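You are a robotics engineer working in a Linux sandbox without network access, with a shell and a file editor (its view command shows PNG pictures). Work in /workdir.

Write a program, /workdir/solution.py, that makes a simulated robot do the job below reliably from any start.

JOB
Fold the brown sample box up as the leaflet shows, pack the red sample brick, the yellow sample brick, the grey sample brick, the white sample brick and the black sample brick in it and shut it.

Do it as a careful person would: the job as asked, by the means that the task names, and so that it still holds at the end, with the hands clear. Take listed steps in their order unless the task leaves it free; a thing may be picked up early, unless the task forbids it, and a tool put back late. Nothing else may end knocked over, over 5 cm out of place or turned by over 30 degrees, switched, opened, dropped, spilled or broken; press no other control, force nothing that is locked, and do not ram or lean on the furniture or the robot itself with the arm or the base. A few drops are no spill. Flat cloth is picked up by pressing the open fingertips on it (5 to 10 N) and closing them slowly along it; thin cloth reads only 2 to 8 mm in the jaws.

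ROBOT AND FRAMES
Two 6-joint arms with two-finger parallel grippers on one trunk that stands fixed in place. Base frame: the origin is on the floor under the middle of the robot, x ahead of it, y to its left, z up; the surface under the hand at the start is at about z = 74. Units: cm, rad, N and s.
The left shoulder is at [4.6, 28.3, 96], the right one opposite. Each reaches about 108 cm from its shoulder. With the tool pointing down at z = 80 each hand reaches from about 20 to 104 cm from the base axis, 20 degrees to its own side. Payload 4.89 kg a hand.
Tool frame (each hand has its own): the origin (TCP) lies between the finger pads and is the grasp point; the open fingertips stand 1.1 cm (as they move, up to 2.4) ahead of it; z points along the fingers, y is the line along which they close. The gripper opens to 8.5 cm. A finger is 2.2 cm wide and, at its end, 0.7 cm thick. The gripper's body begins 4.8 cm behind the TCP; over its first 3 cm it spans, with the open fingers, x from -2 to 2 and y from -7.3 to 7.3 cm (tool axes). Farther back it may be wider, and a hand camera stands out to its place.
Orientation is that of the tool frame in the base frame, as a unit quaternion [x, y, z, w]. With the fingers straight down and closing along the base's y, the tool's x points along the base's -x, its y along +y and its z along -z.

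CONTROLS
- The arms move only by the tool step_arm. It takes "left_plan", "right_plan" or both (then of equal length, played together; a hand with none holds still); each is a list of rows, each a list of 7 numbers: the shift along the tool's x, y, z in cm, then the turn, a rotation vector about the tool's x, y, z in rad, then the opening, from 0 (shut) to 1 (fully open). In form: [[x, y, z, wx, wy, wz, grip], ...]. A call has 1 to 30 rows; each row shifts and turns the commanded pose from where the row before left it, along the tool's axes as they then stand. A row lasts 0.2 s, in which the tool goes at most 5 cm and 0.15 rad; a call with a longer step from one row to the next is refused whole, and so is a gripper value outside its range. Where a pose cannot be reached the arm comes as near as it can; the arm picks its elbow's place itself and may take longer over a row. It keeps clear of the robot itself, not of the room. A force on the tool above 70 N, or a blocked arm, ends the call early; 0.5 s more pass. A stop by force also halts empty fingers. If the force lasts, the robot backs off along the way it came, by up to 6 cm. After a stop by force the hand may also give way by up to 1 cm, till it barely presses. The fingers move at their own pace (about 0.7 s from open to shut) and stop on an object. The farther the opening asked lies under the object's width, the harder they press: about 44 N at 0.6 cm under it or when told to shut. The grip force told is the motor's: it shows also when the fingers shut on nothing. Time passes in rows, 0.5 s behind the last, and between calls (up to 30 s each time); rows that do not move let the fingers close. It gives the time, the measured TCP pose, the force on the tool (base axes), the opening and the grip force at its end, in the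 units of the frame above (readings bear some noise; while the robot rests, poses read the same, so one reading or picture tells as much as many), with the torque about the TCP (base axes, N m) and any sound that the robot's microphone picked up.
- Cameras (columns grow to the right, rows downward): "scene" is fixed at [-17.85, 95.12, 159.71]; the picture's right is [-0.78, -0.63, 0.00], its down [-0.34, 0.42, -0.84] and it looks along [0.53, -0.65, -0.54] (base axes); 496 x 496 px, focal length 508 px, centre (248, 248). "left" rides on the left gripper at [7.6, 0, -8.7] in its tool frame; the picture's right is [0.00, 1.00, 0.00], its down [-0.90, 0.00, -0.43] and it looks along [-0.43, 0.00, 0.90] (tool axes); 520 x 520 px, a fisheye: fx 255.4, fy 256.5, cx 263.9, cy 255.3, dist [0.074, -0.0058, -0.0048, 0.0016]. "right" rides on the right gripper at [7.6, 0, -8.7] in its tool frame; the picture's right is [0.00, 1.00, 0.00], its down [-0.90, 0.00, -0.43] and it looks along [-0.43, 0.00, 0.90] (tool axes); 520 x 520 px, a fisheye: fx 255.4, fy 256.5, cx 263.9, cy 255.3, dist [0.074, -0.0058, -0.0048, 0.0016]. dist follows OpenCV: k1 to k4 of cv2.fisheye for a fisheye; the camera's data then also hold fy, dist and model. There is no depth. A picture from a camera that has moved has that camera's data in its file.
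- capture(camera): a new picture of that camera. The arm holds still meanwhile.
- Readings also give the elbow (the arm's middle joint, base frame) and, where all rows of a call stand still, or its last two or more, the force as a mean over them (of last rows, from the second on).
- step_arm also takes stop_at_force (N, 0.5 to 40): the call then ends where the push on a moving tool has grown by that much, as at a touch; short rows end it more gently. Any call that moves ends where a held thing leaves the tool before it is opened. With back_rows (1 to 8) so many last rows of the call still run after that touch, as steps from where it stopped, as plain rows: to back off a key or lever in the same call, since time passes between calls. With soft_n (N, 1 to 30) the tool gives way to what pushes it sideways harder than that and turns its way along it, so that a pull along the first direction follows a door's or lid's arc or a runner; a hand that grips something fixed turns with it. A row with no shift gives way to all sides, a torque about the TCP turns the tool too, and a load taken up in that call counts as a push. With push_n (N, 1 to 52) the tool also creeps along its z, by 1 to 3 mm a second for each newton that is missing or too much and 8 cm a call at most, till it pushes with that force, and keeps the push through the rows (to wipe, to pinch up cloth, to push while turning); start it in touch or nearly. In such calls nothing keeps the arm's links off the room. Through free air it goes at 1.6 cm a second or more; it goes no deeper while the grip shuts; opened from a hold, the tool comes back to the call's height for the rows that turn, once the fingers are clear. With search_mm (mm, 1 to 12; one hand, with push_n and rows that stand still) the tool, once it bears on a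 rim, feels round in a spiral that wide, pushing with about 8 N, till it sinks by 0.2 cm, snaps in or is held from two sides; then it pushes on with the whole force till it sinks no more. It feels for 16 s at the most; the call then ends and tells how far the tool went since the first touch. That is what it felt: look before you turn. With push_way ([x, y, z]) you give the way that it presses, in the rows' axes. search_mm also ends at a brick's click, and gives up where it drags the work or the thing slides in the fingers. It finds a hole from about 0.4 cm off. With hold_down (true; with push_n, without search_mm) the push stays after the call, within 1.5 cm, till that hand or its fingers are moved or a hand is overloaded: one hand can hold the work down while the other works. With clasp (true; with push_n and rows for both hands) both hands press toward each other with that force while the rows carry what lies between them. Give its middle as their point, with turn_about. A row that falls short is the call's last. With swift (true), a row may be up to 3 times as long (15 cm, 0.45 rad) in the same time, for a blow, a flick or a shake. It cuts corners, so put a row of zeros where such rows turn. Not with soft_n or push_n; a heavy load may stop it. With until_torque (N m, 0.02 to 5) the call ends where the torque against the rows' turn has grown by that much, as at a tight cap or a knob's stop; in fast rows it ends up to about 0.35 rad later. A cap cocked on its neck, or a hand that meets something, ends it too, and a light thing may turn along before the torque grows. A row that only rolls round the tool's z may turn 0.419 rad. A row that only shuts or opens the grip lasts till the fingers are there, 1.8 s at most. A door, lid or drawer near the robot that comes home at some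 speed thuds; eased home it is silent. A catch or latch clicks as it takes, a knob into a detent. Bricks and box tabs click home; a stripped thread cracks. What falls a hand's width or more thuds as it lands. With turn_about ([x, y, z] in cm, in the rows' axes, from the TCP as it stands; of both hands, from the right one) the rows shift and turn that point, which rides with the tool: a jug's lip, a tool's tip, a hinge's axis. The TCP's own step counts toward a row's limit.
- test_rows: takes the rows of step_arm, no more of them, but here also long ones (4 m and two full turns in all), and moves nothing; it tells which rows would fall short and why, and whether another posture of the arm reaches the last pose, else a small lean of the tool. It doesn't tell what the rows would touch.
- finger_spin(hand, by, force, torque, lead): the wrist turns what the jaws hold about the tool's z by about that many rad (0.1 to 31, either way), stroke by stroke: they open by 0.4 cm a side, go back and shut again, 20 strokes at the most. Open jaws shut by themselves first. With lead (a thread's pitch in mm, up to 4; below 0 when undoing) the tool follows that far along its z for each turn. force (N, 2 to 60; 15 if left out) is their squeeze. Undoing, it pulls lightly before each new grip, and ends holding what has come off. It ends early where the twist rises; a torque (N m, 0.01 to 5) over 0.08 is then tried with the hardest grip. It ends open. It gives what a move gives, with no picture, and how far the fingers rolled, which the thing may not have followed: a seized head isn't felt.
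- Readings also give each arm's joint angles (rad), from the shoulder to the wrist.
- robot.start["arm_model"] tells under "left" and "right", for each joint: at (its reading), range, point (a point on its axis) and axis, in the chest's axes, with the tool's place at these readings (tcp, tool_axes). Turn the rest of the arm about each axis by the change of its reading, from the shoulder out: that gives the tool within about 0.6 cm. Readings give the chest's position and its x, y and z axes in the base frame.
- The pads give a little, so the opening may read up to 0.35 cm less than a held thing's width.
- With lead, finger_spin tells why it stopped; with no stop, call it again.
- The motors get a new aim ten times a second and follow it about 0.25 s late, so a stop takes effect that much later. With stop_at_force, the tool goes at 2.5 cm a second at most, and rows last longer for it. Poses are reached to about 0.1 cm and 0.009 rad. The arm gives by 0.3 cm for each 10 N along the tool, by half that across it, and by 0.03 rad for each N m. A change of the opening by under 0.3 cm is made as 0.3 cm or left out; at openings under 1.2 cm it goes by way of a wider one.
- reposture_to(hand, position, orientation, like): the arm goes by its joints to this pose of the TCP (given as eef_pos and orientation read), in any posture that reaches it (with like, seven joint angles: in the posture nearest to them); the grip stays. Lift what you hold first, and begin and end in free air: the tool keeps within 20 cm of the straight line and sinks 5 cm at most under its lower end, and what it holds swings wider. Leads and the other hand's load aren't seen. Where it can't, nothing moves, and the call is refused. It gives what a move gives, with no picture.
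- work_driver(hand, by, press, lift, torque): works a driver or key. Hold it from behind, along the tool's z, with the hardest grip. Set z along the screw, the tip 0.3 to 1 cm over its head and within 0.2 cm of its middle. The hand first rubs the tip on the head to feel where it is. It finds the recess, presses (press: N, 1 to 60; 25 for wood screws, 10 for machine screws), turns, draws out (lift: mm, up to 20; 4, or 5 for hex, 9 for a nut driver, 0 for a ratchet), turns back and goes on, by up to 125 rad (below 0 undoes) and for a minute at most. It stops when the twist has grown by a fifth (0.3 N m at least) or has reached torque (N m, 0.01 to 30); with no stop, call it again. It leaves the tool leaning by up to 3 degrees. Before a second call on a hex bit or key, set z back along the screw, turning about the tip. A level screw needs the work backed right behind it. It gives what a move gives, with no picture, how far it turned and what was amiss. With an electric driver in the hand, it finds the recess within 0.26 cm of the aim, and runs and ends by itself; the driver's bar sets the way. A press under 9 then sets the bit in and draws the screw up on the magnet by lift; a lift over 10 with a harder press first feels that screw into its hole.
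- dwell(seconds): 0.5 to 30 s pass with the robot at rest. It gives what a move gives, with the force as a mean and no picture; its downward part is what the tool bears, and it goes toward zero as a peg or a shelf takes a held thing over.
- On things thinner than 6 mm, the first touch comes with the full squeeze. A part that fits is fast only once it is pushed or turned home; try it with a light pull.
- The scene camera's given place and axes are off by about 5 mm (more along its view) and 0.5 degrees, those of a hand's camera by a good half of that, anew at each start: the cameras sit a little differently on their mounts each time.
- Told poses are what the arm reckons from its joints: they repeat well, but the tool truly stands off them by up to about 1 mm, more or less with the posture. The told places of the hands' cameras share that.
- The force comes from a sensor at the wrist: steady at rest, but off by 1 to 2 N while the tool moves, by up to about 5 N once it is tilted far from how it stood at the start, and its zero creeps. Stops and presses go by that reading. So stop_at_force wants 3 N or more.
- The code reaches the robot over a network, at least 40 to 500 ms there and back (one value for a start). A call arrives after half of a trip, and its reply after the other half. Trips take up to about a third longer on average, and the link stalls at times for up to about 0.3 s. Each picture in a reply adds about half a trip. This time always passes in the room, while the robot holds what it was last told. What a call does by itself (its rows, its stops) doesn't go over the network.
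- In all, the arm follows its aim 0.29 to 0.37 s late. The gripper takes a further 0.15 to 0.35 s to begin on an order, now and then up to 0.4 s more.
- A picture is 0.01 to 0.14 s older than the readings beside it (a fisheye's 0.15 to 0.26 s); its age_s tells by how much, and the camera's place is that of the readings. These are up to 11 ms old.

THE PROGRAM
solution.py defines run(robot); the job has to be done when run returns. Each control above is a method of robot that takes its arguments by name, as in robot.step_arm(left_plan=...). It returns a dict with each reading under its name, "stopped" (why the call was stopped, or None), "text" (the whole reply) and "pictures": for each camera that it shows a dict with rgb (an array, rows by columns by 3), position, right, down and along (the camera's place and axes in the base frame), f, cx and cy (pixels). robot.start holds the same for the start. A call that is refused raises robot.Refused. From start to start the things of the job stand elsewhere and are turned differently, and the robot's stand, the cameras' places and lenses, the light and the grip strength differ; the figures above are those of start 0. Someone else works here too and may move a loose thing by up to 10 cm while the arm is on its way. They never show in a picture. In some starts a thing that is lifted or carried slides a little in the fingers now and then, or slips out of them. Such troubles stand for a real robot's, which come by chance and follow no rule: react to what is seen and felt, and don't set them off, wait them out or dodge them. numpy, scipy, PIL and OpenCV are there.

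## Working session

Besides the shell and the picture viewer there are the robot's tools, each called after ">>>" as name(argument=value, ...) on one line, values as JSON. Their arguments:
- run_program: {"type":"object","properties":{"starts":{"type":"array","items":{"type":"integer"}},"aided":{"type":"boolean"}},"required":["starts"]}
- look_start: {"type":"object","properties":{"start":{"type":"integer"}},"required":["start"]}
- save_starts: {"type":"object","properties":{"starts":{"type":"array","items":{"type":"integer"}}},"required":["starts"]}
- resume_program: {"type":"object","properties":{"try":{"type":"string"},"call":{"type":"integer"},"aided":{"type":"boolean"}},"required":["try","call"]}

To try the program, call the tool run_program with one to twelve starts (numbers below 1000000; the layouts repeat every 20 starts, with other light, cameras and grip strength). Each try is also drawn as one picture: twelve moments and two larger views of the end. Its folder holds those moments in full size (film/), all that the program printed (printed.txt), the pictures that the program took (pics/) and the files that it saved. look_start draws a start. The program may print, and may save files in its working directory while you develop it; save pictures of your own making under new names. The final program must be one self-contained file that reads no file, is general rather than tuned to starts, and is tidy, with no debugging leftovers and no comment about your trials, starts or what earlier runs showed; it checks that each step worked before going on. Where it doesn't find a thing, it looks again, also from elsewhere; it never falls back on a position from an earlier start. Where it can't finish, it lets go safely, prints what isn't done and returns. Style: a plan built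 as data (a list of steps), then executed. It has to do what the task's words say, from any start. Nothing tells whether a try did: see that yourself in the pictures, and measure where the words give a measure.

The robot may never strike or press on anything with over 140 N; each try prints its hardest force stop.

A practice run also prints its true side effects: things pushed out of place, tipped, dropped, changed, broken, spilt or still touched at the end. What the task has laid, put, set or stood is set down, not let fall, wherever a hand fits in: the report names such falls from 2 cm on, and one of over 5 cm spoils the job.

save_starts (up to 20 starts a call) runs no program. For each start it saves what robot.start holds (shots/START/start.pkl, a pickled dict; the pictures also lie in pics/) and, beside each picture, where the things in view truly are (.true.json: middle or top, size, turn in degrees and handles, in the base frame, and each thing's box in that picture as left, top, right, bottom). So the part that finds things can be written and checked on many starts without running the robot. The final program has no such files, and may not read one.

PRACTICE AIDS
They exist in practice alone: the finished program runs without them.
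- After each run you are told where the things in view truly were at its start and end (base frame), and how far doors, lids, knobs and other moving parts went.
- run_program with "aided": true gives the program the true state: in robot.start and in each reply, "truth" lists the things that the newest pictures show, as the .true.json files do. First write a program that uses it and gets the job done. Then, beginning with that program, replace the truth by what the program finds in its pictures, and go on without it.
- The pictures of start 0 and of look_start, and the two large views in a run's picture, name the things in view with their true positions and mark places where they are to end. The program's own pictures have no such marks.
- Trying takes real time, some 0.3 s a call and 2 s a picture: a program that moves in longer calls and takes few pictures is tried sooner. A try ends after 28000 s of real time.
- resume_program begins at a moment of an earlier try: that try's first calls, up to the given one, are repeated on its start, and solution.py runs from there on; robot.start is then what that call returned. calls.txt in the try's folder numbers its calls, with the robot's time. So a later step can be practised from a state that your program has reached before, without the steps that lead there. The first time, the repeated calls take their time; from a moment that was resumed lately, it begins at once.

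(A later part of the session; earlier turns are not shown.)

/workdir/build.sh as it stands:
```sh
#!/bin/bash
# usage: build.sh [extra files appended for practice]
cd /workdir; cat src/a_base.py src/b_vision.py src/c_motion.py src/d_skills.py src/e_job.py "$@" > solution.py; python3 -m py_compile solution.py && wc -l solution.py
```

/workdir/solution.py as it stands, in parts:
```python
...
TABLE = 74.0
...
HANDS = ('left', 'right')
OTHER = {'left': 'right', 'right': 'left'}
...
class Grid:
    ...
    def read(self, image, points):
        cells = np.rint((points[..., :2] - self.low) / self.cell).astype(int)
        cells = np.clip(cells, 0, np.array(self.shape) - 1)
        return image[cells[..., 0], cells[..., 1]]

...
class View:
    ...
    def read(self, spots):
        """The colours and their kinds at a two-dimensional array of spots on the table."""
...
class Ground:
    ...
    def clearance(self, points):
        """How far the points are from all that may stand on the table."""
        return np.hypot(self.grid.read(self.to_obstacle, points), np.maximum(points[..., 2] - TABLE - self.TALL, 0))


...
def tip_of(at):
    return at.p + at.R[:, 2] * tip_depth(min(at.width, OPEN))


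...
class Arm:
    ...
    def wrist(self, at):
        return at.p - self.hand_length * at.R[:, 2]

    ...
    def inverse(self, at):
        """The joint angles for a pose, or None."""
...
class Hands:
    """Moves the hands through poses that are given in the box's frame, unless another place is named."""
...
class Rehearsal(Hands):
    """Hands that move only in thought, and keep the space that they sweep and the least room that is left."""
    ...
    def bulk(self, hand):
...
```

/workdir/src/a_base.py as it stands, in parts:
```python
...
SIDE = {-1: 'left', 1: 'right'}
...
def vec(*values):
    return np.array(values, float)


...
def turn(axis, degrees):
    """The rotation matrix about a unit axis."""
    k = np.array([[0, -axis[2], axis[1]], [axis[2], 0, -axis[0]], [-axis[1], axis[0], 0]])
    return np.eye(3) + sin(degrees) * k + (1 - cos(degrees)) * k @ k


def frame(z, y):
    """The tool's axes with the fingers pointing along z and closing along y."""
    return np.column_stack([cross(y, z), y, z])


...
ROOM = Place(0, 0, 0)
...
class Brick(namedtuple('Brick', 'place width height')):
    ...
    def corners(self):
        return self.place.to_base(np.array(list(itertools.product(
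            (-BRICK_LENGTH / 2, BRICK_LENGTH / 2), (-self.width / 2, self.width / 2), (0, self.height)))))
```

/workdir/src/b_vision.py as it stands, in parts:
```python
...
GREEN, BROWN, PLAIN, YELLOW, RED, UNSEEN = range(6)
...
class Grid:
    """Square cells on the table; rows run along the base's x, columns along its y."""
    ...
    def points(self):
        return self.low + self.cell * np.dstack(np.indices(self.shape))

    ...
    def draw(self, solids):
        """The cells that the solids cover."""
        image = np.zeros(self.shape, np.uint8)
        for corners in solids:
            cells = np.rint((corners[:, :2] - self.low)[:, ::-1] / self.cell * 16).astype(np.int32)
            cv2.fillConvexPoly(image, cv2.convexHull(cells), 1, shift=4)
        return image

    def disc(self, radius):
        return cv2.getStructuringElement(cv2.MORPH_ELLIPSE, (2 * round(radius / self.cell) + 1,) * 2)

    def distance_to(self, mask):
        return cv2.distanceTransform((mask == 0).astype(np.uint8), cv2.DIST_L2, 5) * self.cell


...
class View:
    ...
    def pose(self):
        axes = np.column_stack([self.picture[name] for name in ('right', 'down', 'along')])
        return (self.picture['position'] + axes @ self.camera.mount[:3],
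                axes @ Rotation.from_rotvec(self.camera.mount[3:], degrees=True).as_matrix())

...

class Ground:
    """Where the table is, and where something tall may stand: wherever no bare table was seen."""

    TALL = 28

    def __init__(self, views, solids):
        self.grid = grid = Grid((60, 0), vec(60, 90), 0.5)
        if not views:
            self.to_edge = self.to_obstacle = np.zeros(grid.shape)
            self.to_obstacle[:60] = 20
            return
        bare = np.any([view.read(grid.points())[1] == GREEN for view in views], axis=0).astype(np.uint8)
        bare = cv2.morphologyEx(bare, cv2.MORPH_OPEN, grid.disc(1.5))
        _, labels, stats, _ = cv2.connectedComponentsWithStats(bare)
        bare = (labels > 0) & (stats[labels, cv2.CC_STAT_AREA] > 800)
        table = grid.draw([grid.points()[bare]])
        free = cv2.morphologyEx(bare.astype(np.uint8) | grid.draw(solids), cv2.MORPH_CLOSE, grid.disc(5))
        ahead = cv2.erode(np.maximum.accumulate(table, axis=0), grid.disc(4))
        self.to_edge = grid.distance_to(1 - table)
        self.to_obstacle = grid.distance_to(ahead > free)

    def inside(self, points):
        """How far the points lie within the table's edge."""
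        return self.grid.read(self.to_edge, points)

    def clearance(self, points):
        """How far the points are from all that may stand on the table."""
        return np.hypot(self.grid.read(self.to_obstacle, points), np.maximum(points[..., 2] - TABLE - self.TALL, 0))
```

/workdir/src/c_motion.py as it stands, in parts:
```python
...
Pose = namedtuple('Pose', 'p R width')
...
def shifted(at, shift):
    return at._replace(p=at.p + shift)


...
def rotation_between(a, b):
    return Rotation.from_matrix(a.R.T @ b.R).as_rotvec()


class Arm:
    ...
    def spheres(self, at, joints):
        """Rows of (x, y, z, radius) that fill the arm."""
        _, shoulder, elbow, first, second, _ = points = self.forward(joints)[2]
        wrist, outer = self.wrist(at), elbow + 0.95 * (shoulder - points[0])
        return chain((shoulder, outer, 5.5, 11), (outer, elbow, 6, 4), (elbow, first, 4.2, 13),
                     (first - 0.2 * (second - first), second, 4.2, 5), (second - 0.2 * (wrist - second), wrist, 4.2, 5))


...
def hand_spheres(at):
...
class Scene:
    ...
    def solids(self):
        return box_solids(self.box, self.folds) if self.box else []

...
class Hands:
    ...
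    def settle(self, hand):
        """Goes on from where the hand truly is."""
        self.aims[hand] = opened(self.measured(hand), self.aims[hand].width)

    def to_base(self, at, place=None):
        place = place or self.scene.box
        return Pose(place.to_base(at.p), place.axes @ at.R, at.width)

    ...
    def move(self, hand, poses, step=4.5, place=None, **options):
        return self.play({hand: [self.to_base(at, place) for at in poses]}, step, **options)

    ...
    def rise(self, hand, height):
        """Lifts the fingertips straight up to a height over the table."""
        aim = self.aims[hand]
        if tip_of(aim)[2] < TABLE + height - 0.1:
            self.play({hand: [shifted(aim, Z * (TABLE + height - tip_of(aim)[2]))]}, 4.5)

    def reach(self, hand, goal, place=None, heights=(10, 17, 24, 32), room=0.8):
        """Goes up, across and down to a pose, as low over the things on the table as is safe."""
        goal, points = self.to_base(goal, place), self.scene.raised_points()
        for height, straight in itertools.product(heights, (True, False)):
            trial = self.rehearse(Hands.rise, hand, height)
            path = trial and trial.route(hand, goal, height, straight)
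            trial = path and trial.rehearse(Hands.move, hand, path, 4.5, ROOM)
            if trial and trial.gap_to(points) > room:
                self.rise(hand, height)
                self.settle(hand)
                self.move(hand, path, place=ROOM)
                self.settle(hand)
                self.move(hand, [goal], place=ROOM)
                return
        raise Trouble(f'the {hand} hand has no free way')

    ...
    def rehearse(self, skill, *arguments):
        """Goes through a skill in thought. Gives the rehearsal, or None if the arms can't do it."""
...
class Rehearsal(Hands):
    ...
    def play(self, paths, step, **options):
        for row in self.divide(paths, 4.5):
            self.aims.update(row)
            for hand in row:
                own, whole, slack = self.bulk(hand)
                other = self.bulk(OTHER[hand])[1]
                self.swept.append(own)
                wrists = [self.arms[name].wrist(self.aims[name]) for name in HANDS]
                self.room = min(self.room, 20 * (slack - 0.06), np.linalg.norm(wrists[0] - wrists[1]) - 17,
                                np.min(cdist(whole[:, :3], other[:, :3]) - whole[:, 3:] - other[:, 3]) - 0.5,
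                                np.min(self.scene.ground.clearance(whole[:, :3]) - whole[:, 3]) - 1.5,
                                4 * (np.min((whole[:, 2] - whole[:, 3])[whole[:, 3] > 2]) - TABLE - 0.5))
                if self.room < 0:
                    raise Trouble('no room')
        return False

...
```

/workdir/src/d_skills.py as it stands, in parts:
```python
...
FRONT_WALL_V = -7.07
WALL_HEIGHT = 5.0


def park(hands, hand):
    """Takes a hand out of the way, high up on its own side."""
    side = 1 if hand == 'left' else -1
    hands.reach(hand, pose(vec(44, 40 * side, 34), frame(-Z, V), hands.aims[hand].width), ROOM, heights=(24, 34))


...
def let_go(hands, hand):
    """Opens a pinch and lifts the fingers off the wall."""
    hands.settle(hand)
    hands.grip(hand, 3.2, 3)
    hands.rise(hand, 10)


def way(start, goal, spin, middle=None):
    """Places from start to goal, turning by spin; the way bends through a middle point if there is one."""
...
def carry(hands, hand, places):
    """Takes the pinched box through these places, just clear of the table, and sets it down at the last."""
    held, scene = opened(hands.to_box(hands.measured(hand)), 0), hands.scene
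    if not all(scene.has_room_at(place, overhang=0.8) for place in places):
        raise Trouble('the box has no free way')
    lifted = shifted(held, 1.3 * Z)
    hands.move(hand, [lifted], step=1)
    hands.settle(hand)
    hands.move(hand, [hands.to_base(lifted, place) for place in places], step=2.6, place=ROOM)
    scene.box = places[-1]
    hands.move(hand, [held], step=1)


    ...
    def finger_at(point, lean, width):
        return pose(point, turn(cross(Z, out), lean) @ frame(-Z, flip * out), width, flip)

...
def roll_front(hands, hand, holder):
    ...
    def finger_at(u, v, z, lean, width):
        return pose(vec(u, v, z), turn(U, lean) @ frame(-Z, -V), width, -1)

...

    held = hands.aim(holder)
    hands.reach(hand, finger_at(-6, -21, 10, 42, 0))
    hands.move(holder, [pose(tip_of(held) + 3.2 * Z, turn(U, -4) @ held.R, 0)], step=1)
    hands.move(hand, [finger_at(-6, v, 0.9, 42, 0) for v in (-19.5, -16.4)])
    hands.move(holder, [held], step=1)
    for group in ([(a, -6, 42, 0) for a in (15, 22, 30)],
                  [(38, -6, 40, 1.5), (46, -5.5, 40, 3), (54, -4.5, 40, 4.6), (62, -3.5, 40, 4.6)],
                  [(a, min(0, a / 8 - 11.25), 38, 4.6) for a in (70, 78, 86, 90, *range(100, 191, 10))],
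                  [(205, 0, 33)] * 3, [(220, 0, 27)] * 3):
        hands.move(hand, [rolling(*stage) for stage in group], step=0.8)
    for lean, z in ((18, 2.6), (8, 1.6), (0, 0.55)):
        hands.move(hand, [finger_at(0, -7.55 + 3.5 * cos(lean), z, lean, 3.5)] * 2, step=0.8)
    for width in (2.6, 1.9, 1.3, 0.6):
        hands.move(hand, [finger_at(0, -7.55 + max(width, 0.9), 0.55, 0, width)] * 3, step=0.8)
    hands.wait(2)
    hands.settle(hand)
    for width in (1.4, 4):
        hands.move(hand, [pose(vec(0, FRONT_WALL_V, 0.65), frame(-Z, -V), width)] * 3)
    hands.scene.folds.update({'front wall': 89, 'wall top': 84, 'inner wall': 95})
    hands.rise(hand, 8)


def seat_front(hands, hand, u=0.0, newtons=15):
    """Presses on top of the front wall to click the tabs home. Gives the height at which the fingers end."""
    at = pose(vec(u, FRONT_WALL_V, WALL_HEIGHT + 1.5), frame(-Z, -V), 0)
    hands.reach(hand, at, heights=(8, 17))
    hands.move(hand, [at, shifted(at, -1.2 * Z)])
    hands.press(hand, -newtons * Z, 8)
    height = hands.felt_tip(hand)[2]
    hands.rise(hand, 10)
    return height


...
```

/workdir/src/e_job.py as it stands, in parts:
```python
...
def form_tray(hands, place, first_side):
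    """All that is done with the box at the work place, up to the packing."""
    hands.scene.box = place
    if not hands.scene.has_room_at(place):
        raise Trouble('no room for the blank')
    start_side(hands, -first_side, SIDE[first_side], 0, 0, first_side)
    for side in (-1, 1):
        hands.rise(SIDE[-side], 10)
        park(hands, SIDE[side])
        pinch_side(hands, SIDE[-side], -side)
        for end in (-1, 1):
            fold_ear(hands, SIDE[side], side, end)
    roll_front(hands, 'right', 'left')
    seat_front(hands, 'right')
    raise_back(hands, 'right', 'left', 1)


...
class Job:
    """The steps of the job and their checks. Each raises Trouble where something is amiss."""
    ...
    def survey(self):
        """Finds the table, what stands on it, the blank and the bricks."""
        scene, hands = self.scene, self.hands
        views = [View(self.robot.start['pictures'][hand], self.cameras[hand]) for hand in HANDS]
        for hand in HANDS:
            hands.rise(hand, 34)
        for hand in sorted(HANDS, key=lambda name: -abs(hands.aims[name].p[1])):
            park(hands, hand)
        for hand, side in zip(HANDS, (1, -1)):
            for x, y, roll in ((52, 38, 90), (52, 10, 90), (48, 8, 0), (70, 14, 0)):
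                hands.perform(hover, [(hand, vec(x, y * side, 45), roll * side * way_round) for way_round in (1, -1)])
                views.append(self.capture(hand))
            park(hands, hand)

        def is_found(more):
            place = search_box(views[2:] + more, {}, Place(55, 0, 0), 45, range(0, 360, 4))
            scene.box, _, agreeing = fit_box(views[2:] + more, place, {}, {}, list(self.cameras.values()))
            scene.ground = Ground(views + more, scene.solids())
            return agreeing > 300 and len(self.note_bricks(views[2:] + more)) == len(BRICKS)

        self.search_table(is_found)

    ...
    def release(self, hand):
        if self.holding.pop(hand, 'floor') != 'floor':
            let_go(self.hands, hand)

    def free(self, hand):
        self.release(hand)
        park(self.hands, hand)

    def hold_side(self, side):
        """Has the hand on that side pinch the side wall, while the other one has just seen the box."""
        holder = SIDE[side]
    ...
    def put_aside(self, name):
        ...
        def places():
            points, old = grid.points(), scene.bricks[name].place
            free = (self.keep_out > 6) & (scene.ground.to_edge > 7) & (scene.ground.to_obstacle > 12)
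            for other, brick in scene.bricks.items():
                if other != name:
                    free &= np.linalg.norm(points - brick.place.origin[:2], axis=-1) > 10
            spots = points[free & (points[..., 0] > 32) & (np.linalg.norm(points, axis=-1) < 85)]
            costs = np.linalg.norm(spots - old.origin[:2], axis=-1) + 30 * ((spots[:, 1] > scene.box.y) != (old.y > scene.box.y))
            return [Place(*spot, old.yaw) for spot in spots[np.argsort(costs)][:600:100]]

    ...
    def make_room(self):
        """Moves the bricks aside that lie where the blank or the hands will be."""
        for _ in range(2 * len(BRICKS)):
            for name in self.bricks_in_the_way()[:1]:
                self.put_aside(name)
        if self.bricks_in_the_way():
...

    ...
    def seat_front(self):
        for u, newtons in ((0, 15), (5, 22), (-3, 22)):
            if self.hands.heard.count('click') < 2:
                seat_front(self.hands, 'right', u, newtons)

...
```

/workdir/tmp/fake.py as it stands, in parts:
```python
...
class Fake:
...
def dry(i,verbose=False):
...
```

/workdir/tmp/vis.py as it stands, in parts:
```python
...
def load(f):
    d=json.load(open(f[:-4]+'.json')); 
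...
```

```bash
cd /workdir; wc -l src/*.py; cat > tmp/dbg.py <<'E'
import sys; sys.argv=sys.argv[:1]+sys.argv[1:]
__name__='x'; exec(open('/workdir/tmp/fake.py').read())
from collections import Counter
WHY=Counter(); old=Rehearsal.play
def play(self,paths,step,**o):
    try: return old(self,paths,step,**o)
    except Trouble as e:
        st=[f.name for f in traceback.extract_stack() if f.filename=='solution.py' and f.name not in('rehearse','choose','perform','move','play')]
        for hand in paths:
            at=self.aims[hand]
            if str(e)=='out of reach': WHY[(*st[-3:],hand,'reach')]+=1; continue
            own,whole,slack=self.bulk(hand); other=self.bulk(OTHER[hand])[1]; w=[self.arms[n].wrist(self.aims[n]) for n in HANDS]; q=self.arms[hand].inverse(at)
            L=self.arms[hand].limits
            m={'joint%d'%(np.argmin(np.minimum(q-L[:,0],L[:,1]-q)-9*((np.arange(6)==4)&(q<0.22)))+1):20*(slack-.06),'wrists':np.linalg.norm(w[0]-w[1])-17,'arms':np.min(cdist(whole[:,:3],other[:,:3])-whole[:,3:]-other[:,3])-.5,'ground':np.min(self.scene.ground.clearance(whole[:,:3])-whole[:,3])-1.5,'table':4*(np.min((whole[:,2]-whole[:,3])[whole[:,3]>2])-TABLE-.5)}
            k=min(m,key=m.get); WHY[(*st[-3:],hand,k)]+=1; LAST[k]=(hand,tip_of(at).round(1),round(m[k],1))
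        raise
LAST={}; Rehearsal.play=play
oldc=Hands.choose
def choose(self,skill,*a,**k):
    if not isinstance(self,Rehearsal): WHY.clear()
    return oldc(self,skill,*a,**k)
Hands.choose=choose
for i in map(int,sys.argv[1:]):
    r,job=dry(i,len(sys.argv)==2)
    for k,n in WHY.most_common(8): print('   ',n,k)
    print(LAST)
E
OMP_NUM_THREADS=1 python3 tmp/dbg.py 3
```

```text
  162 src/a_base.py
  282 src/b_vision.py
  364 src/c_motion.py
  346 src/d_skills.py
  505 src/e_job.py
 1659 total
3 FAIL find the blank and the bricks Trouble('the right hand has no free way')
    [('survey', 1298), ('park', 822), ('reach', 711)]
    4 ('survey', 'park', 'reach', 'right', 'reach')
{}
```

```bash
cd /workdir; cat > tmp/t5.py <<'E'
__name__='x'; exec(open('/workdir/tmp/fake.py').read())
r=Fake(3)
for h in HANDS:
    a=r.arms[h]; print(a.rest,a.inverse(r.pose[h]),a.lengths,a.offset,a.drop,a.points, r.pose[h].p)
    for z in (24,28,30,34): print(z,[a.inverse(pose(vec(x,np.sign(r.pose[h].p[1])*20,74+z),frame(-Z,V),8.5)) is not None for x in (44,52,60,66,70,75,80)])
E
python3 tmp/t5.py
```

```text
[0.09 0.32 1.61 1.93 1.57 0.09] [0.09 0.32 1.61 1.93 1.57 0.09] [np.float64(42.49960290582318), np.float64(39.190964448959214)] -13.40062966072734 10.000002648529787 [[  6.01  42.01  95.99]
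 [  4.78  28.26  95.99]
 [ 19.3   40.12 136.32]
 [ 55.88  36.85 122.64]
 [ 54.75  24.2  122.64]
 [ 64.72  23.3  112.65]] [64.73 23.3  98.44]
24 [True, True, True, True, True, True, True]
28 [True, True, True, True, True, True, True]
30 [True, True, True, True, True, True, True]
34 [True, True, True, True, True, True, True]
[0.05 0.08 1.74 1.81 1.57 0.05] [0.05 0.08 1.74 1.81 1.57 0.05] [np.float64(42.50289235005532), np.float64(39.207359367590854)] 13.39668870758781 -9.998053506230063 [[  6.01 -41.99  95.99]
 [  5.26 -28.21  95.99]
 [  9.2  -41.11 138.37]
 [ 47.21 -39.04 128.98]
 [ 46.51 -26.36 128.98]
 [ 56.5  -25.81 118.98]] [ 56.49 -25.83 104.78]
24 [True, True, True, True, True, True, True]
28 [True, True, True, True, True, True, True]
30 [True, True, True, True, True, True, True]
34 [True, True, True, True, True, True, True]
```

```bash
cd /workdir; cat > tmp/sub.py <<'E'
def sub(f,a,b,n=1):
    f={'a':'src/a_base.py','v':'src/b_vision.py','m':'src/c_motion.py','k':'src/d_skills.py','j':'src/e_job.py'}.get(f,f)
    s=open('/workdir/'+f).read(); assert s.count(a)==n,(f,a,s.count(a)); open('/workdir/'+f,'w').write(s.replace(a,b))
def cut(f,a,b,new):
    f={'a':'src/a_base.py','v':'src/b_vision.py','m':'src/c_motion.py','k':'src/d_skills.py','j':'src/e_job.py'}.get(f,f)
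    s=open('/workdir/'+f).read(); assert s.count(a)==1,(a,s.count(a)); i=s.index(a); j=s.index(b,i+1) if b else len(s); open('/workdir/'+f,'w').write(s[:i]+new+s[j:])
E
python3 - <<'E'
exec(open('tmp/sub.py').read())
sub('m',"trial.rehearse(Hands.move, hand, path, 4.5, ROOM)","trial.rehearse(Rehearsal.play, {hand: path}, 4.5)")
sub('m','''                self.move(hand, path, place=ROOM)
                self.settle(hand)
                self.move(hand, [goal], place=ROOM)
''','''                self.play({hand: path}, 4.5)
                self.settle(hand)
                self.play({hand: [goal]}, 4.5)
''')
sub('k',"hands.move(hand, [hands.to_base(lifted, place) for place in places], step=2.6, place=ROOM)","hands.play({hand: [hands.to_base(lifted, place) for place in places]}, 2.6)")
s=open('tmp/dbg.py').read().replace("'move','play')","'move','play','dry')"); open('tmp/dbg.py','w').write(s)
E
OMP_NUM_THREADS=1 python3 tmp/dbg.py 3
```

```text
find the blank and the bricks 58s cpu 3.4
line the cameras up with the blank 89s cpu 1.5
3 FAIL fold one side wall up Trouble('the arms have no room to form tray')
    [('fold_first_side', 1471), ('plan_start', 1386), ('choose', 21), ('choose', 746)]
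    23 ('form_tray', 'fold_ear', 'reach', 'left', 'ground')
    4 ('form_tray', 'roll_front', 'reach', 'right', 'wrists')
    2 ('plan_start', 'form_tray', 'roll_front', 'right', 'wrists')
    2 ('plan_start', 'form_tray', 'fold_ear', 'left', 'ground')
    2 ('start_side', 'fold_side', 'push', 'left', 'ground')
{'joint6': ('right', array([ 49. , -16.6,  76.5]), np.float64(-0.7)), 'wrists': ('right', array([ 45.2, -18. ,  75.7]), np.float64(-0.1)), 'ground': ('left', array([68.8, -2.8, 80.2]), np.float64(-1.3))}
```

```bash
cd /workdir; python3 - <<'E'
exec(open('tmp/sub.py').read())
sub('m','''                wrists = [self.arms[name].wrist(self.aims[name]) for name in HANDS]
                self.room = min(self.room, 20 * (slack - 0.06), np.linalg.norm(wrists[0] - wrists[1]) - 17,
''','''                self.room = min(self.room, 20 * (slack - 0.06),
''')
s=open('tmp/dbg.py').read().replace("'wrists':np.linalg.norm(w[0]-w[1])-17,",""); open('tmp/dbg.py','w').write(s)
E
cat > dev/x1.py <<'E'

def run(robot):
    import pickle
    job=Job(robot); H=job.hands; rng=np.random.default_rng(0); out=[]
    job.scene.ground.to_obstacle[:]=99
    for h in HANDS: H.rise(h,34)
    for h in HANDS: park(H,h)
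    for k,(tip,R) in enumerate([(vec(52,5,14),frame(-Z,V)),(vec(52,5,14),frame(-Z,U)),(vec(52,5,14),turn(U,-25)@frame(-Z,-U)),(vec(48,0,14),turn(Z,-150)@turn(U,55)@frame(-Z,-V))]):
        try: H.reach('left',pose(tip,R,0),ROOM,heights=(20,))
        except Trouble as e: print(e); continue
        for n in range(45):
            R2=turn(turn(Z,rng.uniform(0,360))@U,rng.uniform(0,50))@turn(Z,rng.uniform(-120,120))@frame(-Z,V)
            g=H.to_base(pose(tip+vec(rng.uniform(-12,12),rng.uniform(-6,2),rng.uniform(-3,14)),R2,8.5),ROOM)
            a=H.aims['right']; m=shifted(g,-22*V)
            ps=[a,m]+[shifted(g,-V*d) for d in range(21,-1,-1)]
            rows=[[*map(float,x.R.T@(y.p-x.p)),*map(float,rotation_between(x,y)),1.0] for x,y in zip(ps,ps[1:])]
            try: t=robot.test_rows(right_plan=rows)['text']
            except robot.Refused as e: t='REF '+str(e)
            out.append((tuple(H.aims['left']),[tuple(p) for p in ps[1:]],t))
    pickle.dump(out,open('gap.pkl','wb')); print(out[0][2][:600]); print(out[1][2][:600])
E
./build.sh dev/x1.py
```

```text
1678 solution.py
```

>>> run_program(starts=[3], aided=true)

```text
start 3: the program ran to its end; ended at 90 s after 197 calls; force stops 0; side effects: none; picture: runs/035_start3/film.png
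truly, at the start (base frame, cm): brown sample box middle [48.6, -4.0, 74.1], turned -88.0 degrees; red sample brick middle [54.6, -27.9, 74.9], turned 36.0 degrees; brown sample box inside top [48.8, -4.0, 74.3], turned -88.0 degrees; yellow sample brick middle [44.5, -26.2, 74.9], turned 2.0 degrees; grey sample brick middle [63.9, -21.0, 74.9], turned -35.0 degrees; white sample brick middle [55.2, 24.6, 74.9], turned 44.0 degrees; black sample brick middle [46.6, 21.9, 74.9], turned -162.0 degrees; leaflet middle [76.5, 35.3, 87.3], turned -101.0 degrees; brown sample box left lid wing middle [67.6, 7.6, 74.1], turned to 0.0 degrees (shut 90.0, open 0.0); brown sample box left back ear middle [57.9, 8.3, 74.1], turned to 0.0 degrees (shut 90.0, open 0.0); brown sample box right back ear middle [58.7, -15.7, 74.1], turned to 0.0 degrees (shut 90.0, open 0.0); brown sample box right side middle [49.0, -16.0, 74.1], turned to 0.0 degrees (shut 90.0, open 0.0); brown sample box left side middle [48.2, 8.0, 74.1], turned to 0.0 degrees (shut 90.0, open 0.0); brown sample box right lid wing middle [68.3, -14.4, 74.1], turned to 0.0 degrees (shut 90.0, open 0.0); brown sample box lid middle [67.6, -3.4, 74.1], turned to 0.0 degrees (shut 90.0, open 0.0); brown sample box right front ear middle [39.0, -16.4, 74.1], turned to -0.0 degrees (shut 90.0, open 0.0)
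truly, at the end (base frame, cm): brown sample box middle [48.6, -4.0, 74.1], turned -88.0 degrees; red sample brick middle [54.6, -27.9, 74.9], turned 36.0 degrees; brown sample box inside top [48.8, -4.0, 74.3], turned -88.0 degrees; yellow sample brick middle [44.5, -26.2, 74.9], turned 2.0 degrees; grey sample brick middle [63.9, -21.0, 74.9], turned -35.0 degrees; white sample brick middle [55.2, 24.6, 74.9], turned 44.0 degrees; black sample brick middle [46.6, 21.9, 74.9], turned -162.0 degrees; brown sample box left side middle [48.2, 8.0, 74.1], turned to 0.0 degrees (shut 90.0, open 0.0); brown sample box front wall middle [38.8, -4.4, 74.1], turned to -0.0 degrees (shut 90.0, open 0.0); brown sample box left front ear middle [38.2, 7.6, 74.1], turned to -0.0 degrees (shut 90.0, open 0.0); brown sample box wall top middle [36.2, -4.5, 74.1], turned to -0.0 degrees (shut 90.0, open 0.0); brown sample box back wall middle [58.4, -3.7, 74.1], turned to -0.0 degrees (shut 90.0, open 0.0); brown sample box left back ear middle [57.9, 8.3, 74.1], turned to 0.0 degrees (shut 90.0, open 0.0); brown sample box inner wall middle [33.5, -4.5, 74.1], turned to 0.0 degrees (shut 90.0, open 0.0); brown sample box right side middle [49.0, -16.0, 74.1], turned to 0.0 degrees (shut 90.0, open 0.0); brown sample box right front ear middle [39.0, -16.4, 74.1], turned to -0.0 degrees (shut 90.0, open 0.0)
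truly, parts that move: brown sample box left lid wing turns from 90 (shut) to 0 (open) degrees: 0 at the start, 0 to 0 on the way, 0 at the end; brown sample box left back ear turns from 90 (shut) to 0 (open) degrees: 0 at the start, 0 to 0 on the way, 0 at the end; brown sample box right back ear turns from 90 (shut) to 0 (open) degrees: 0 at the start, 0 to 0 on the way, 0 at the end; brown sample box right side turns from 90 (shut) to 0 (open) degrees: 0 at the start, 0 to 0 on the way, 0 at the end; brown sample box left side turns from 90 (shut) to 0 (open) degrees: 0 at the start, 0 to 0 on the way, 0 at the end; brown sample box right lid wing turns from 90 (shut) to 0 (open) degrees: 0 at the start, 0 to 0 on the way, 0 at the end; brown sample box lid turns from 90 (shut) to 0 (open) degrees: 0 at the start, 0 to 0 on the way, 0 at the end; brown sample box right front ear turns from 90 (shut) to 0 (open) degrees: -0 at the start, -0 to -0 on the way, -0 at the end
right hand would fall short: row 15, 16, 17, 18, 19, 20, 21, 22, 23 (row 15: the arm would meet the other arm; short by 1.2 cm and 0.0 rad; no clear posture reaches the last pose from here; it does with the tool turned by [0.209, -0.471, 0.105] rad about the base axes)
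right hand would fall short: row 2, 3, 4, 5, 6, 7, 8, 9, 10, 11, 12, 13, 14, 15, 16, 17, 18, 19, 20, 21, 22, 23 (row 2: the arm would meet the other arm; short by 0.8 cm and 0.0 rad; no clear posture reaches the last pose from here)
```

```bash
cd /workdir; cat > tmp/t6.py <<'E'
__name__='x'; exec(open('/workdir/tmp/fake.py').read())
r=Fake(3); A=r.arms; res=[]
def full(h,p): return np.vstack([hand_spheres(p),A[h].spheres(p,A[h].inverse(p))])
def part(i):
    for n,k in (('body',6),('palm',3),('cam',6),('fing',10),('upper',11),('elb',4),('fore',13),('w1',5),('w2',5)):
        if i<k: return n
        i-=k
for L,ps,t in pickle.load(open('runs/035_start3/gap.pkl','rb')):
    L=Pose(*L); ps=[Pose(*p) for p in ps]; m=re.search(r'\(row (\d+): the arm would meet the other arm',t)
    try:
        if m:
            k=int(m.group(1))-1
            if k<2: continue
            p=ps[k-1]
        elif 'fall short' not in t: p=ps[-1]
        else: continue
        a,b=full('left',L),full('right',p); D=cdist(a[:,:3],b[:,:3])-a[:,3:]-b[:,3]; i,j=np.unravel_index(D.argmin(),D.shape)
        res.append((bool(m),round(D.min(),1),part(i)+'-'+part(j)))
    except Exception as e: pass
print('last ok before refusal',[x[1:] for x in sorted(res) if x[0]])
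print('ok to the end',[x[1:] for x in sorted(res) if not x[0]][:12])
E
python3 tmp/t6.py | sed 's/np.float64//g'
```

```text
last ok before refusal [((-5.0), 'body-cam'), ((-4.5), 'body-cam'), ((-4.3), 'cam-palm'), ((-4.2), 'cam-palm'), ((-4.1), 'body-cam'), ((-4.1), 'palm-cam'), ((-4.0), 'body-fing'), ((-3.9), 'cam-body'), ((-3.8), 'body-cam'), ((-3.8), 'cam-cam'), ((-3.8), 'palm-body'), ((-3.6), 'palm-cam'), ((-3.4), 'cam-fing'), ((-3.3), 'body-cam'), ((-3.1), 'body-cam'), ((-3.1), 'body-cam'), ((-3.1), 'body-cam'), ((-3.1), 'body-fing'), ((-2.8), 'body-fing'), ((-2.8), 'cam-cam'), ((-2.8), 'cam-fing'), ((-2.7), 'body-cam'), ((-2.5), 'cam-cam'), ((-2.5), 'cam-fing'), ((-2.4), 'body-cam'), ((-2.0), 'cam-fing'), ((-1.8), 'body-cam'), ((-1.5), 'cam-fing'), ((-1.5), 'cam-fing'), ((-1.3), 'cam-fing'), ((-1.0), 'body-cam'), ((-1.0), 'body-cam'), ((-1.0), 'cam-body'), ((-0.8), 'body-cam'), ((-0.8), 'body-cam'), ((-0.8), 'body-cam'), ((-0.6), 'fing-cam'), ((-0.4), 'cam-fing'), ((-0.4), 'cam-fing'), ((-0.4), 'w1-cam'), ((-0.3), 'body-w2'), ((-0.3), 'w2-body'), ((-0.2), 'body-cam'), ((-0.2), 'body-w2'), ((-0.2), 'w2-body'), ((-0.1), 'body-cam'), ((-0.1), 'w2-body'), ((-0.0), 'body-cam'), ((0.0), 'w2-w2'), ((0.1), 'w2-body'), ((0.1), 'w2-body'), ((0.2), 'body-body'), ((0.3), 'body-body'), ((0.3), 'w2-body'), ((0.4), 'fing-cam'), ((0.5), 'body-fing'), ((0.6), 'body-body'), ((0.6), 'body-body'), ((0.7), 'w2-body')]
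ok to the end [((-6.0), 'cam-body'), ((-5.8), 'cam-body'), ((-5.0), 'body-fing'), ((-4.9), 'cam-body'), ((-4.8), 'body-fing'), ((-4.8), 'cam-cam'), ((-4.3), 'body-cam'), ((-4.2), 'palm-cam'), ((-4.0), 'cam-body'), ((-4.0), 'cam-palm'), ((-3.9), 'cam-cam'), ((-3.5), 'cam-fing')]
```

```bash
cd /workdir; OMP_NUM_THREADS=1 python3 tmp/dbg.py 3 | sed 's/np.float64//g'
```

```text
find the blank and the bricks 58s cpu 2.9
line the cameras up with the blank 89s cpu 1.4
3 FAIL fold one side wall up Trouble('the arms have no room to form tray')
    [('fold_first_side', 1470), ('plan_start', 1385), ('choose', 21), ('choose', 746)]
    23 ('form_tray', 'fold_ear', 'reach', 'left', 'ground')
    2 ('plan_start', 'form_tray', 'roll_front', 'right', 'arms')
    2 ('plan_start', 'form_tray', 'fold_ear', 'left', 'ground')
    2 ('start_side', 'fold_side', 'push', 'left', 'ground')
{'joint6': ('right', array([ 49. , -16.6,  76.5]), (-0.7)), 'arms': ('right', array([ 45.2, -18. ,  74.6]), (-0.3)), 'ground': ('left', array([68.8, -2.8, 80.2]), (-1.3))}
```

```bash
cd /workdir; cat >> tmp/dbg.py <<'E'
def gmap(job,f='/workdir/tmp/g.png'):
    g=job.scene.ground; im=np.zeros(g.grid.shape+(3,),np.uint8); im[g.to_edge>0]=(60,120,60); im[g.to_obstacle==0]=(200,200,200)
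    if job.keep_out is not None: im[job.keep_out==0]//=2
    im[g.grid.draw(job.scene.solids())>0]=(60,130,190); im[g.grid.draw([b.corners() for b in r.bricks.values()])>0]=(0,0,255); im[g.grid.draw([r.leaf])>0,0]=255
    cv2.imwrite(f,cv2.resize(im[::-1,::-1],None,fx=2,fy=2,interpolation=0))
gmap(job)
E
python3 - <<'E'
exec(open('/workdir/tmp/sub.py').read())
sub('tmp/dbg.py',"LAST[k]=(hand,tip_of(at).round(1),round(m[k],1))","LAST[k]=(hand,tip_of(at).round(1),round(m[k],1),*([part(i) for i in np.unravel_index(np.argmin(cdist(whole[:,:3],other[:,:3])-whole[:,3:]-other[:,3]),(len(whole),)*2)] if k=='arms' else [part(np.argmin(self.scene.ground.clearance(whole[:,:3])-whole[:,3]))] if k=='ground' else []))")
sub('tmp/dbg.py',"LAST={};","""def part(i):
    for n,k in (('body',6),('palm',3),('cam',6),('fing',10),('upper',11),('elb',4),('fore',13),('w1',5),('w2',5)):
        if i<k: return n
        i-=k
LAST={};""")
E
OMP_NUM_THREADS=1 python3 tmp/dbg.py 3 | sed 's/np.float64//g' | tail -1
```

```text
{'joint6': ('right', array([ 49. , -16.6,  76.5]), (-0.7)), 'arms': ('right', array([ 45.2, -18. ,  74.6]), (-0.3), 'cam', 'cam'), 'ground': ('left', array([68.8, -2.8, 80.2]), (-1.3), 'w1')}
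```

View /workdir/tmp/g.png

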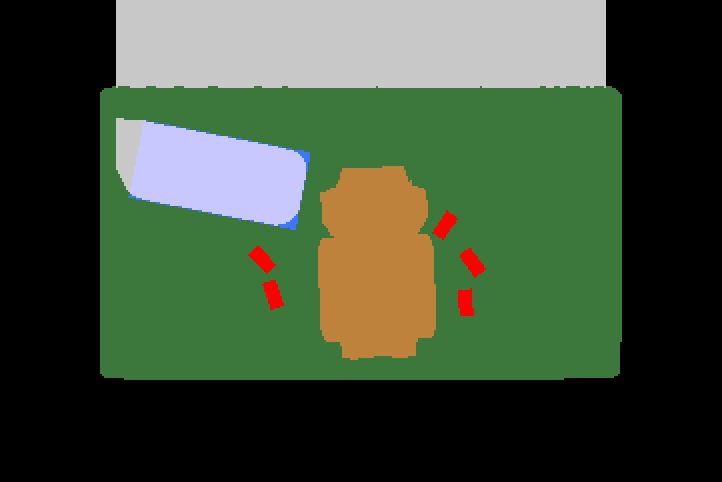

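```bash
cd /workdir; python3 - <<'E'
exec(open('/workdir/tmp/sub.py').read())
cut('v','class Ground:',None,'''class Ground:
    """Where the table is, and where the leaflet may stand: wherever no bare table was seen."""

    TALL, STEEP = 28, 3

    def __init__(self, views, solids):
        self.grid = grid = Grid((60, 0), vec(60, 90), 0.5)
        if views:
            bare = np.any([view.read(grid.points())[1] == GREEN for view in views], axis=0).astype(np.uint8)
            _, labels, stats, _ = cv2.connectedComponentsWithStats(cv2.morphologyEx(bare, cv2.MORPH_OPEN, grid.disc(1.5)))
            bare = (labels > 0) & (stats[labels, cv2.CC_STAT_AREA] > 800)
            table = grid.draw([grid.points()[bare]])
            ahead = cv2.erode(np.maximum.accumulate(table, axis=0), grid.disc(4))
            hidden = (ahead > (bare | grid.draw(solids))).astype(np.uint8)
            blocked = hidden & cv2.dilate(cv2.morphologyEx(hidden, cv2.MORPH_OPEN, grid.disc(5)), grid.disc(2.5))
        else:
            table = np.zeros(grid.shape, np.uint8)
            blocked = grid.points()[..., 0] > 25
        heights = blocked * np.minimum(self.TALL, 2 + self.STEEP * grid.cell * np.cumsum(blocked, axis=0))
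        spots, heights = grid.points()[::3, ::3], heights[::3, ::3]
        self.obstacles = cKDTree(np.vstack([[(0, 0, 0)]] + [np.insert(spots[heights > z], 2, TABLE + z, axis=1)
                                                             for z in np.arange(0, self.TALL, 1.5)]))
        self.to_edge = grid.distance_to(1 - table)

    def inside(self, points):
        """How far the points lie within the table's edge."""
        return self.grid.read(self.to_edge, points)

    def clearance(self, points):
        """How far the points are from all that may stand on the table, up to 20."""
        return np.minimum(self.obstacles.query(points, distance_upper_bound=20)[0] - 1, 20)

''')
sub('j',"free = (self.keep_out > 6) & (scene.ground.to_edge > 7) & (scene.ground.to_obstacle > 12)","free = (self.keep_out > 6) & (scene.ground.to_edge > 7)")
sub('j',"            costs = np.linalg","            spots = spots[scene.ground.clearance(np.insert(spots, 2, TABLE, axis=1)) > 10]\n            costs = np.linalg")
sub('k','''                  [(a, min(0, a / 8 - 11.25), 38, 4.6) for a in (70, 78, 86, 90, *range(100, 191, 10))],
                  [(205, 0, 33)] * 3, [(220, 0, 27)] * 3):''','''                  [(a, min(ROLL_U, a / 8 - 11.25), 38, 4.6) for a in (70, 78, 86, 90, *range(100, 191, 10))],
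                  [(205, ROLL_U, 33)] * 3, [(220, ROLL_U, 27)] * 3):''')
sub('k',"finger_at(0, -7.55","finger_at(ROLL_U, -7.55",2)
sub('k',"pose(vec(0, FRONT_WALL_V, 0.65)","pose(vec(ROLL_U, FRONT_WALL_V, 0.65)")
sub('k',"hand, u=0.0, newtons=15","hand, u=ROLL_U, newtons=15")
sub('k',"WALL_HEIGHT = 5.0\n","WALL_HEIGHT = 5.0\nROLL_U = 1.5\n")
sub('j',"((0, 15), (5, 22), (-3, 22))","((ROLL_U, 15), (ROLL_U, 25), (5, 25))")
sub('tmp/dbg.py',"im[g.to_obstacle==0]=","im[g.clearance(np.insert(g.grid.points(),2,74,axis=2))<0.2]=")
E
OMP_NUM_THREADS=1 python3 tmp/dbg.py 3 | sed 's/np.float64//g'
```

```text
find the blank and the bricks 58s cpu 3.1
line the cameras up with the blank 89s cpu 1.4
fold one side wall up 219s cpu 2.9
bring the blank in front of the robot 256s cpu 0.9
fold the other side wall up 325s cpu 1.3
fold the left front ear in 382s cpu 1.1
fold the left back ear in 409s cpu 0.4
3 FAIL fold the right front ear in Trouble('the right hand has no free way')
    [('fold_ear', 1525), ('hold_side', 1346), ('free', 1340), ('park', 825), ('reach', 714)]
    4 ('park', 'reach', 'rise', 'right', 'arms')
{'joint6': ('right', array([ 49. , -16.6,  76.5]), (-0.7)), 'arms': ('right', array([ 53.1, -15.6,  96. ]), (-0.8), 'fing', 'cam')}
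```

```bash
cd /workdir; python3 - <<'E'
exec(open('/workdir/tmp/sub.py').read())
sub('j','''        if self.holding.pop(hand, 'floor') != 'floor':
            let_go(self.hands, hand)
''','''        """Ends a hold, once the other hand is out of the way."""
        if hand in self.holding:
            park(self.hands, OTHER[hand])
            if self.holding.pop(hand) != 'floor':
                let_go(self.hands, hand)
            self.hands.rise(hand, 10)
''')
sub('k','''    hands.reach(hand, pose(vec(44, 40 * side, 34), frame(-Z, V), hands.aims[hand].width), ROOM, heights=(24, 34))
''','''    goal = pose(vec(44, 40 * side, 34), frame(-Z, V), hands.aims[hand].width)
    if np.linalg.norm(ROOM.to_base(goal.p) - hands.aims[hand].p) > 2:
        hands.reach(hand, goal, ROOM, heights=(24, 34, 12))
''')
sub('j','''        for hand in HANDS:
            self.release(hand)
            self.hands.rise(hand, 12)
        self.make_room()''','''        for hand in HANDS:
            self.release(hand)
        self.make_room()''')
sub('j','''            self.release(hand)
            hands.rise(hand, 24)
        for hand in sorted(HANDS, key=lambda name: -abs(hands.aims[name].p[1])):
            park(hands, hand)
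''','''        for hand in sorted(HANDS, key=lambda name: (name in self.holding, -hands.aims[name].p[2])):
            self.free(hand)
''')
sub('j','''            for hand in HANDS:
                start.rise(hand, 12)
''','''            for hand in sorted(HANDS, key=lambda name: name == self.start_options[1]):
                park(start, hand)
''')
sub('j','''        hands.rise(SIDE[-side], 10)
        park(hands, SIDE[side])
''','''        for hand in sorted(HANDS, key=lambda name: -hands.aims[name].p[2]):
            park(hands, hand)
''')
E
OMP_NUM_THREADS=1 python3 tmp/dbg.py 3 | sed 's/np.float64//g' | tail -22
```

```text
fold one side wall up 211s cpu 3.0
bring the blank in front of the robot 251s cpu 0.9
fold the other side wall up 311s cpu 1.2
fold the left front ear in 367s cpu 1.2
fold the left back ear in 394s cpu 0.5
fold the right front ear in 456s cpu 1.3
fold the right back ear in 483s cpu 0.5
fold the front wall up and roll the inner wall over 534s cpu 0.5
click the tabs into their slots 546s cpu 0.0
fold the back wall up 581s cpu 1.0
pack the red brick 626s cpu 1.0
pack the yellow brick 649s cpu 0.6
pack the grey brick 680s cpu 0.6
pack the white brick 720s cpu 0.9
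pack the black brick 752s cpu 0.6
fold the left wing in 813s cpu 1.3
fold the right wing in 874s cpu 1.2
fold the flap in 896s cpu 0.5
shut the lid 965s cpu 0.9
take the hands away 970s cpu 0.0
3 ok (1, 'left', 0, 0, -1) (51,-6,-90) (55,0,-180) (47,-11,-150) aside 2 leaf 3.3 sim 970s calls 476 pics 52 cpu 23
{'joint6': ('right', array([ 49. , -16.6,  76.5]), (-0.7))}
```

```bash
cd /workdir; export OMP_NUM_THREADS=1; (python3 tmp/fake.py 0 1 2 4 5 6 7 8 9 10 > tmp/o1.txt 2>&1 &  python3 tmp/fake.py 11 12 13 14 15 16 17 18 19 > tmp/o2.txt 2>&1; wait); cat tmp/o1.txt tmp/o2.txt
```

```text
0 ok (1, 'left', 0, 40, 1) (51,-2,-90) (55,0,-180) (47,-11,-150) aside 2 leaf 5.8 sim 955s calls 477 pics 52 cpu 24
1 ok (1, 'right', 0, 0, 1) (51,2,-90) (55,0,-180) (47,-11,-150) aside 4 leaf 4.9 sim 1034s calls 510 pics 55 cpu 28
2 ok (1, 'left', 0, 0, -1) (51,2,-90) (55,-0,-180) (53,-11,-150) aside 1 leaf 5.8 sim 947s calls 463 pics 51 cpu 22
4 ok (1, 'left', 0, 0, -1) (51,2,-90) (55,-0,-180) (47,-11,-150) aside 2 leaf 9.6 sim 957s calls 475 pics 52 cpu 22
5 ok (1, 'left', 0, 0, 1) (51,-2,-90) (55,0,-180) (47,-11,-150) aside 3 leaf 5.4 sim 1023s calls 495 pics 53 cpu 23
6 ok (1, 'left', 0, 0, 1) (51,2,-90) (55,0,-180) (47,-11,-150) aside 1 leaf 11.8 sim 954s calls 461 pics 51 cpu 22
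7 FAIL fold one side wall up Trouble('the arms have no room to form tray')
    [('fold_first_side', 1479), ('plan_start', 1393), ('choose', 749)]
Traceback (most recent call last):
  File "/workdir/tmp/fake.py", line 85, in <module>
    for i in map(int,sys.argv[1:]): dry(i,len(sys.argv)==2)
                                    ~~~^^^^^^^^^^^^^^^^^^^^
  File "/workdir/tmp/fake.py", line 72, in dry
    r=Fake(i); job=r.job=Job(r); t0=time.time(); info=[]
  File "/workdir/tmp/fake.py", line 27, in __init__
    L=T['leaflet']; s.leaf=Place(*L['centre'][:2],L['yaw']).to_base(np.array([(u,v,z) for u in (-21,21) for v,z in ((-9.65,0),(9.65,0),(0,26.5))]))
      ~^^^^^^^^^^^
KeyError: 'leaflet'
Traceback (most recent call last):
  File "/workdir/tmp/fake.py", line 85, in <module>
    for i in map(int,sys.argv[1:]): dry(i,len(sys.argv)==2)
                                    ~~~^^^^^^^^^^^^^^^^^^^^
  File "/workdir/tmp/fake.py", line 72, in dry
    r=Fake(i); job=r.job=Job(r); t0=time.time(); info=[]
  File "/workdir/tmp/fake.py", line 27, in __init__
    L=T['leaflet']; s.leaf=Place(*L['centre'][:2],L['yaw']).to_base(np.array([(u,v,z) for u in (-21,21) for v,z in ((-9.65,0),(9.65,0),(0,26.5))]))
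      ~^^^^^^^^^^^
KeyError: 'leaflet'
```

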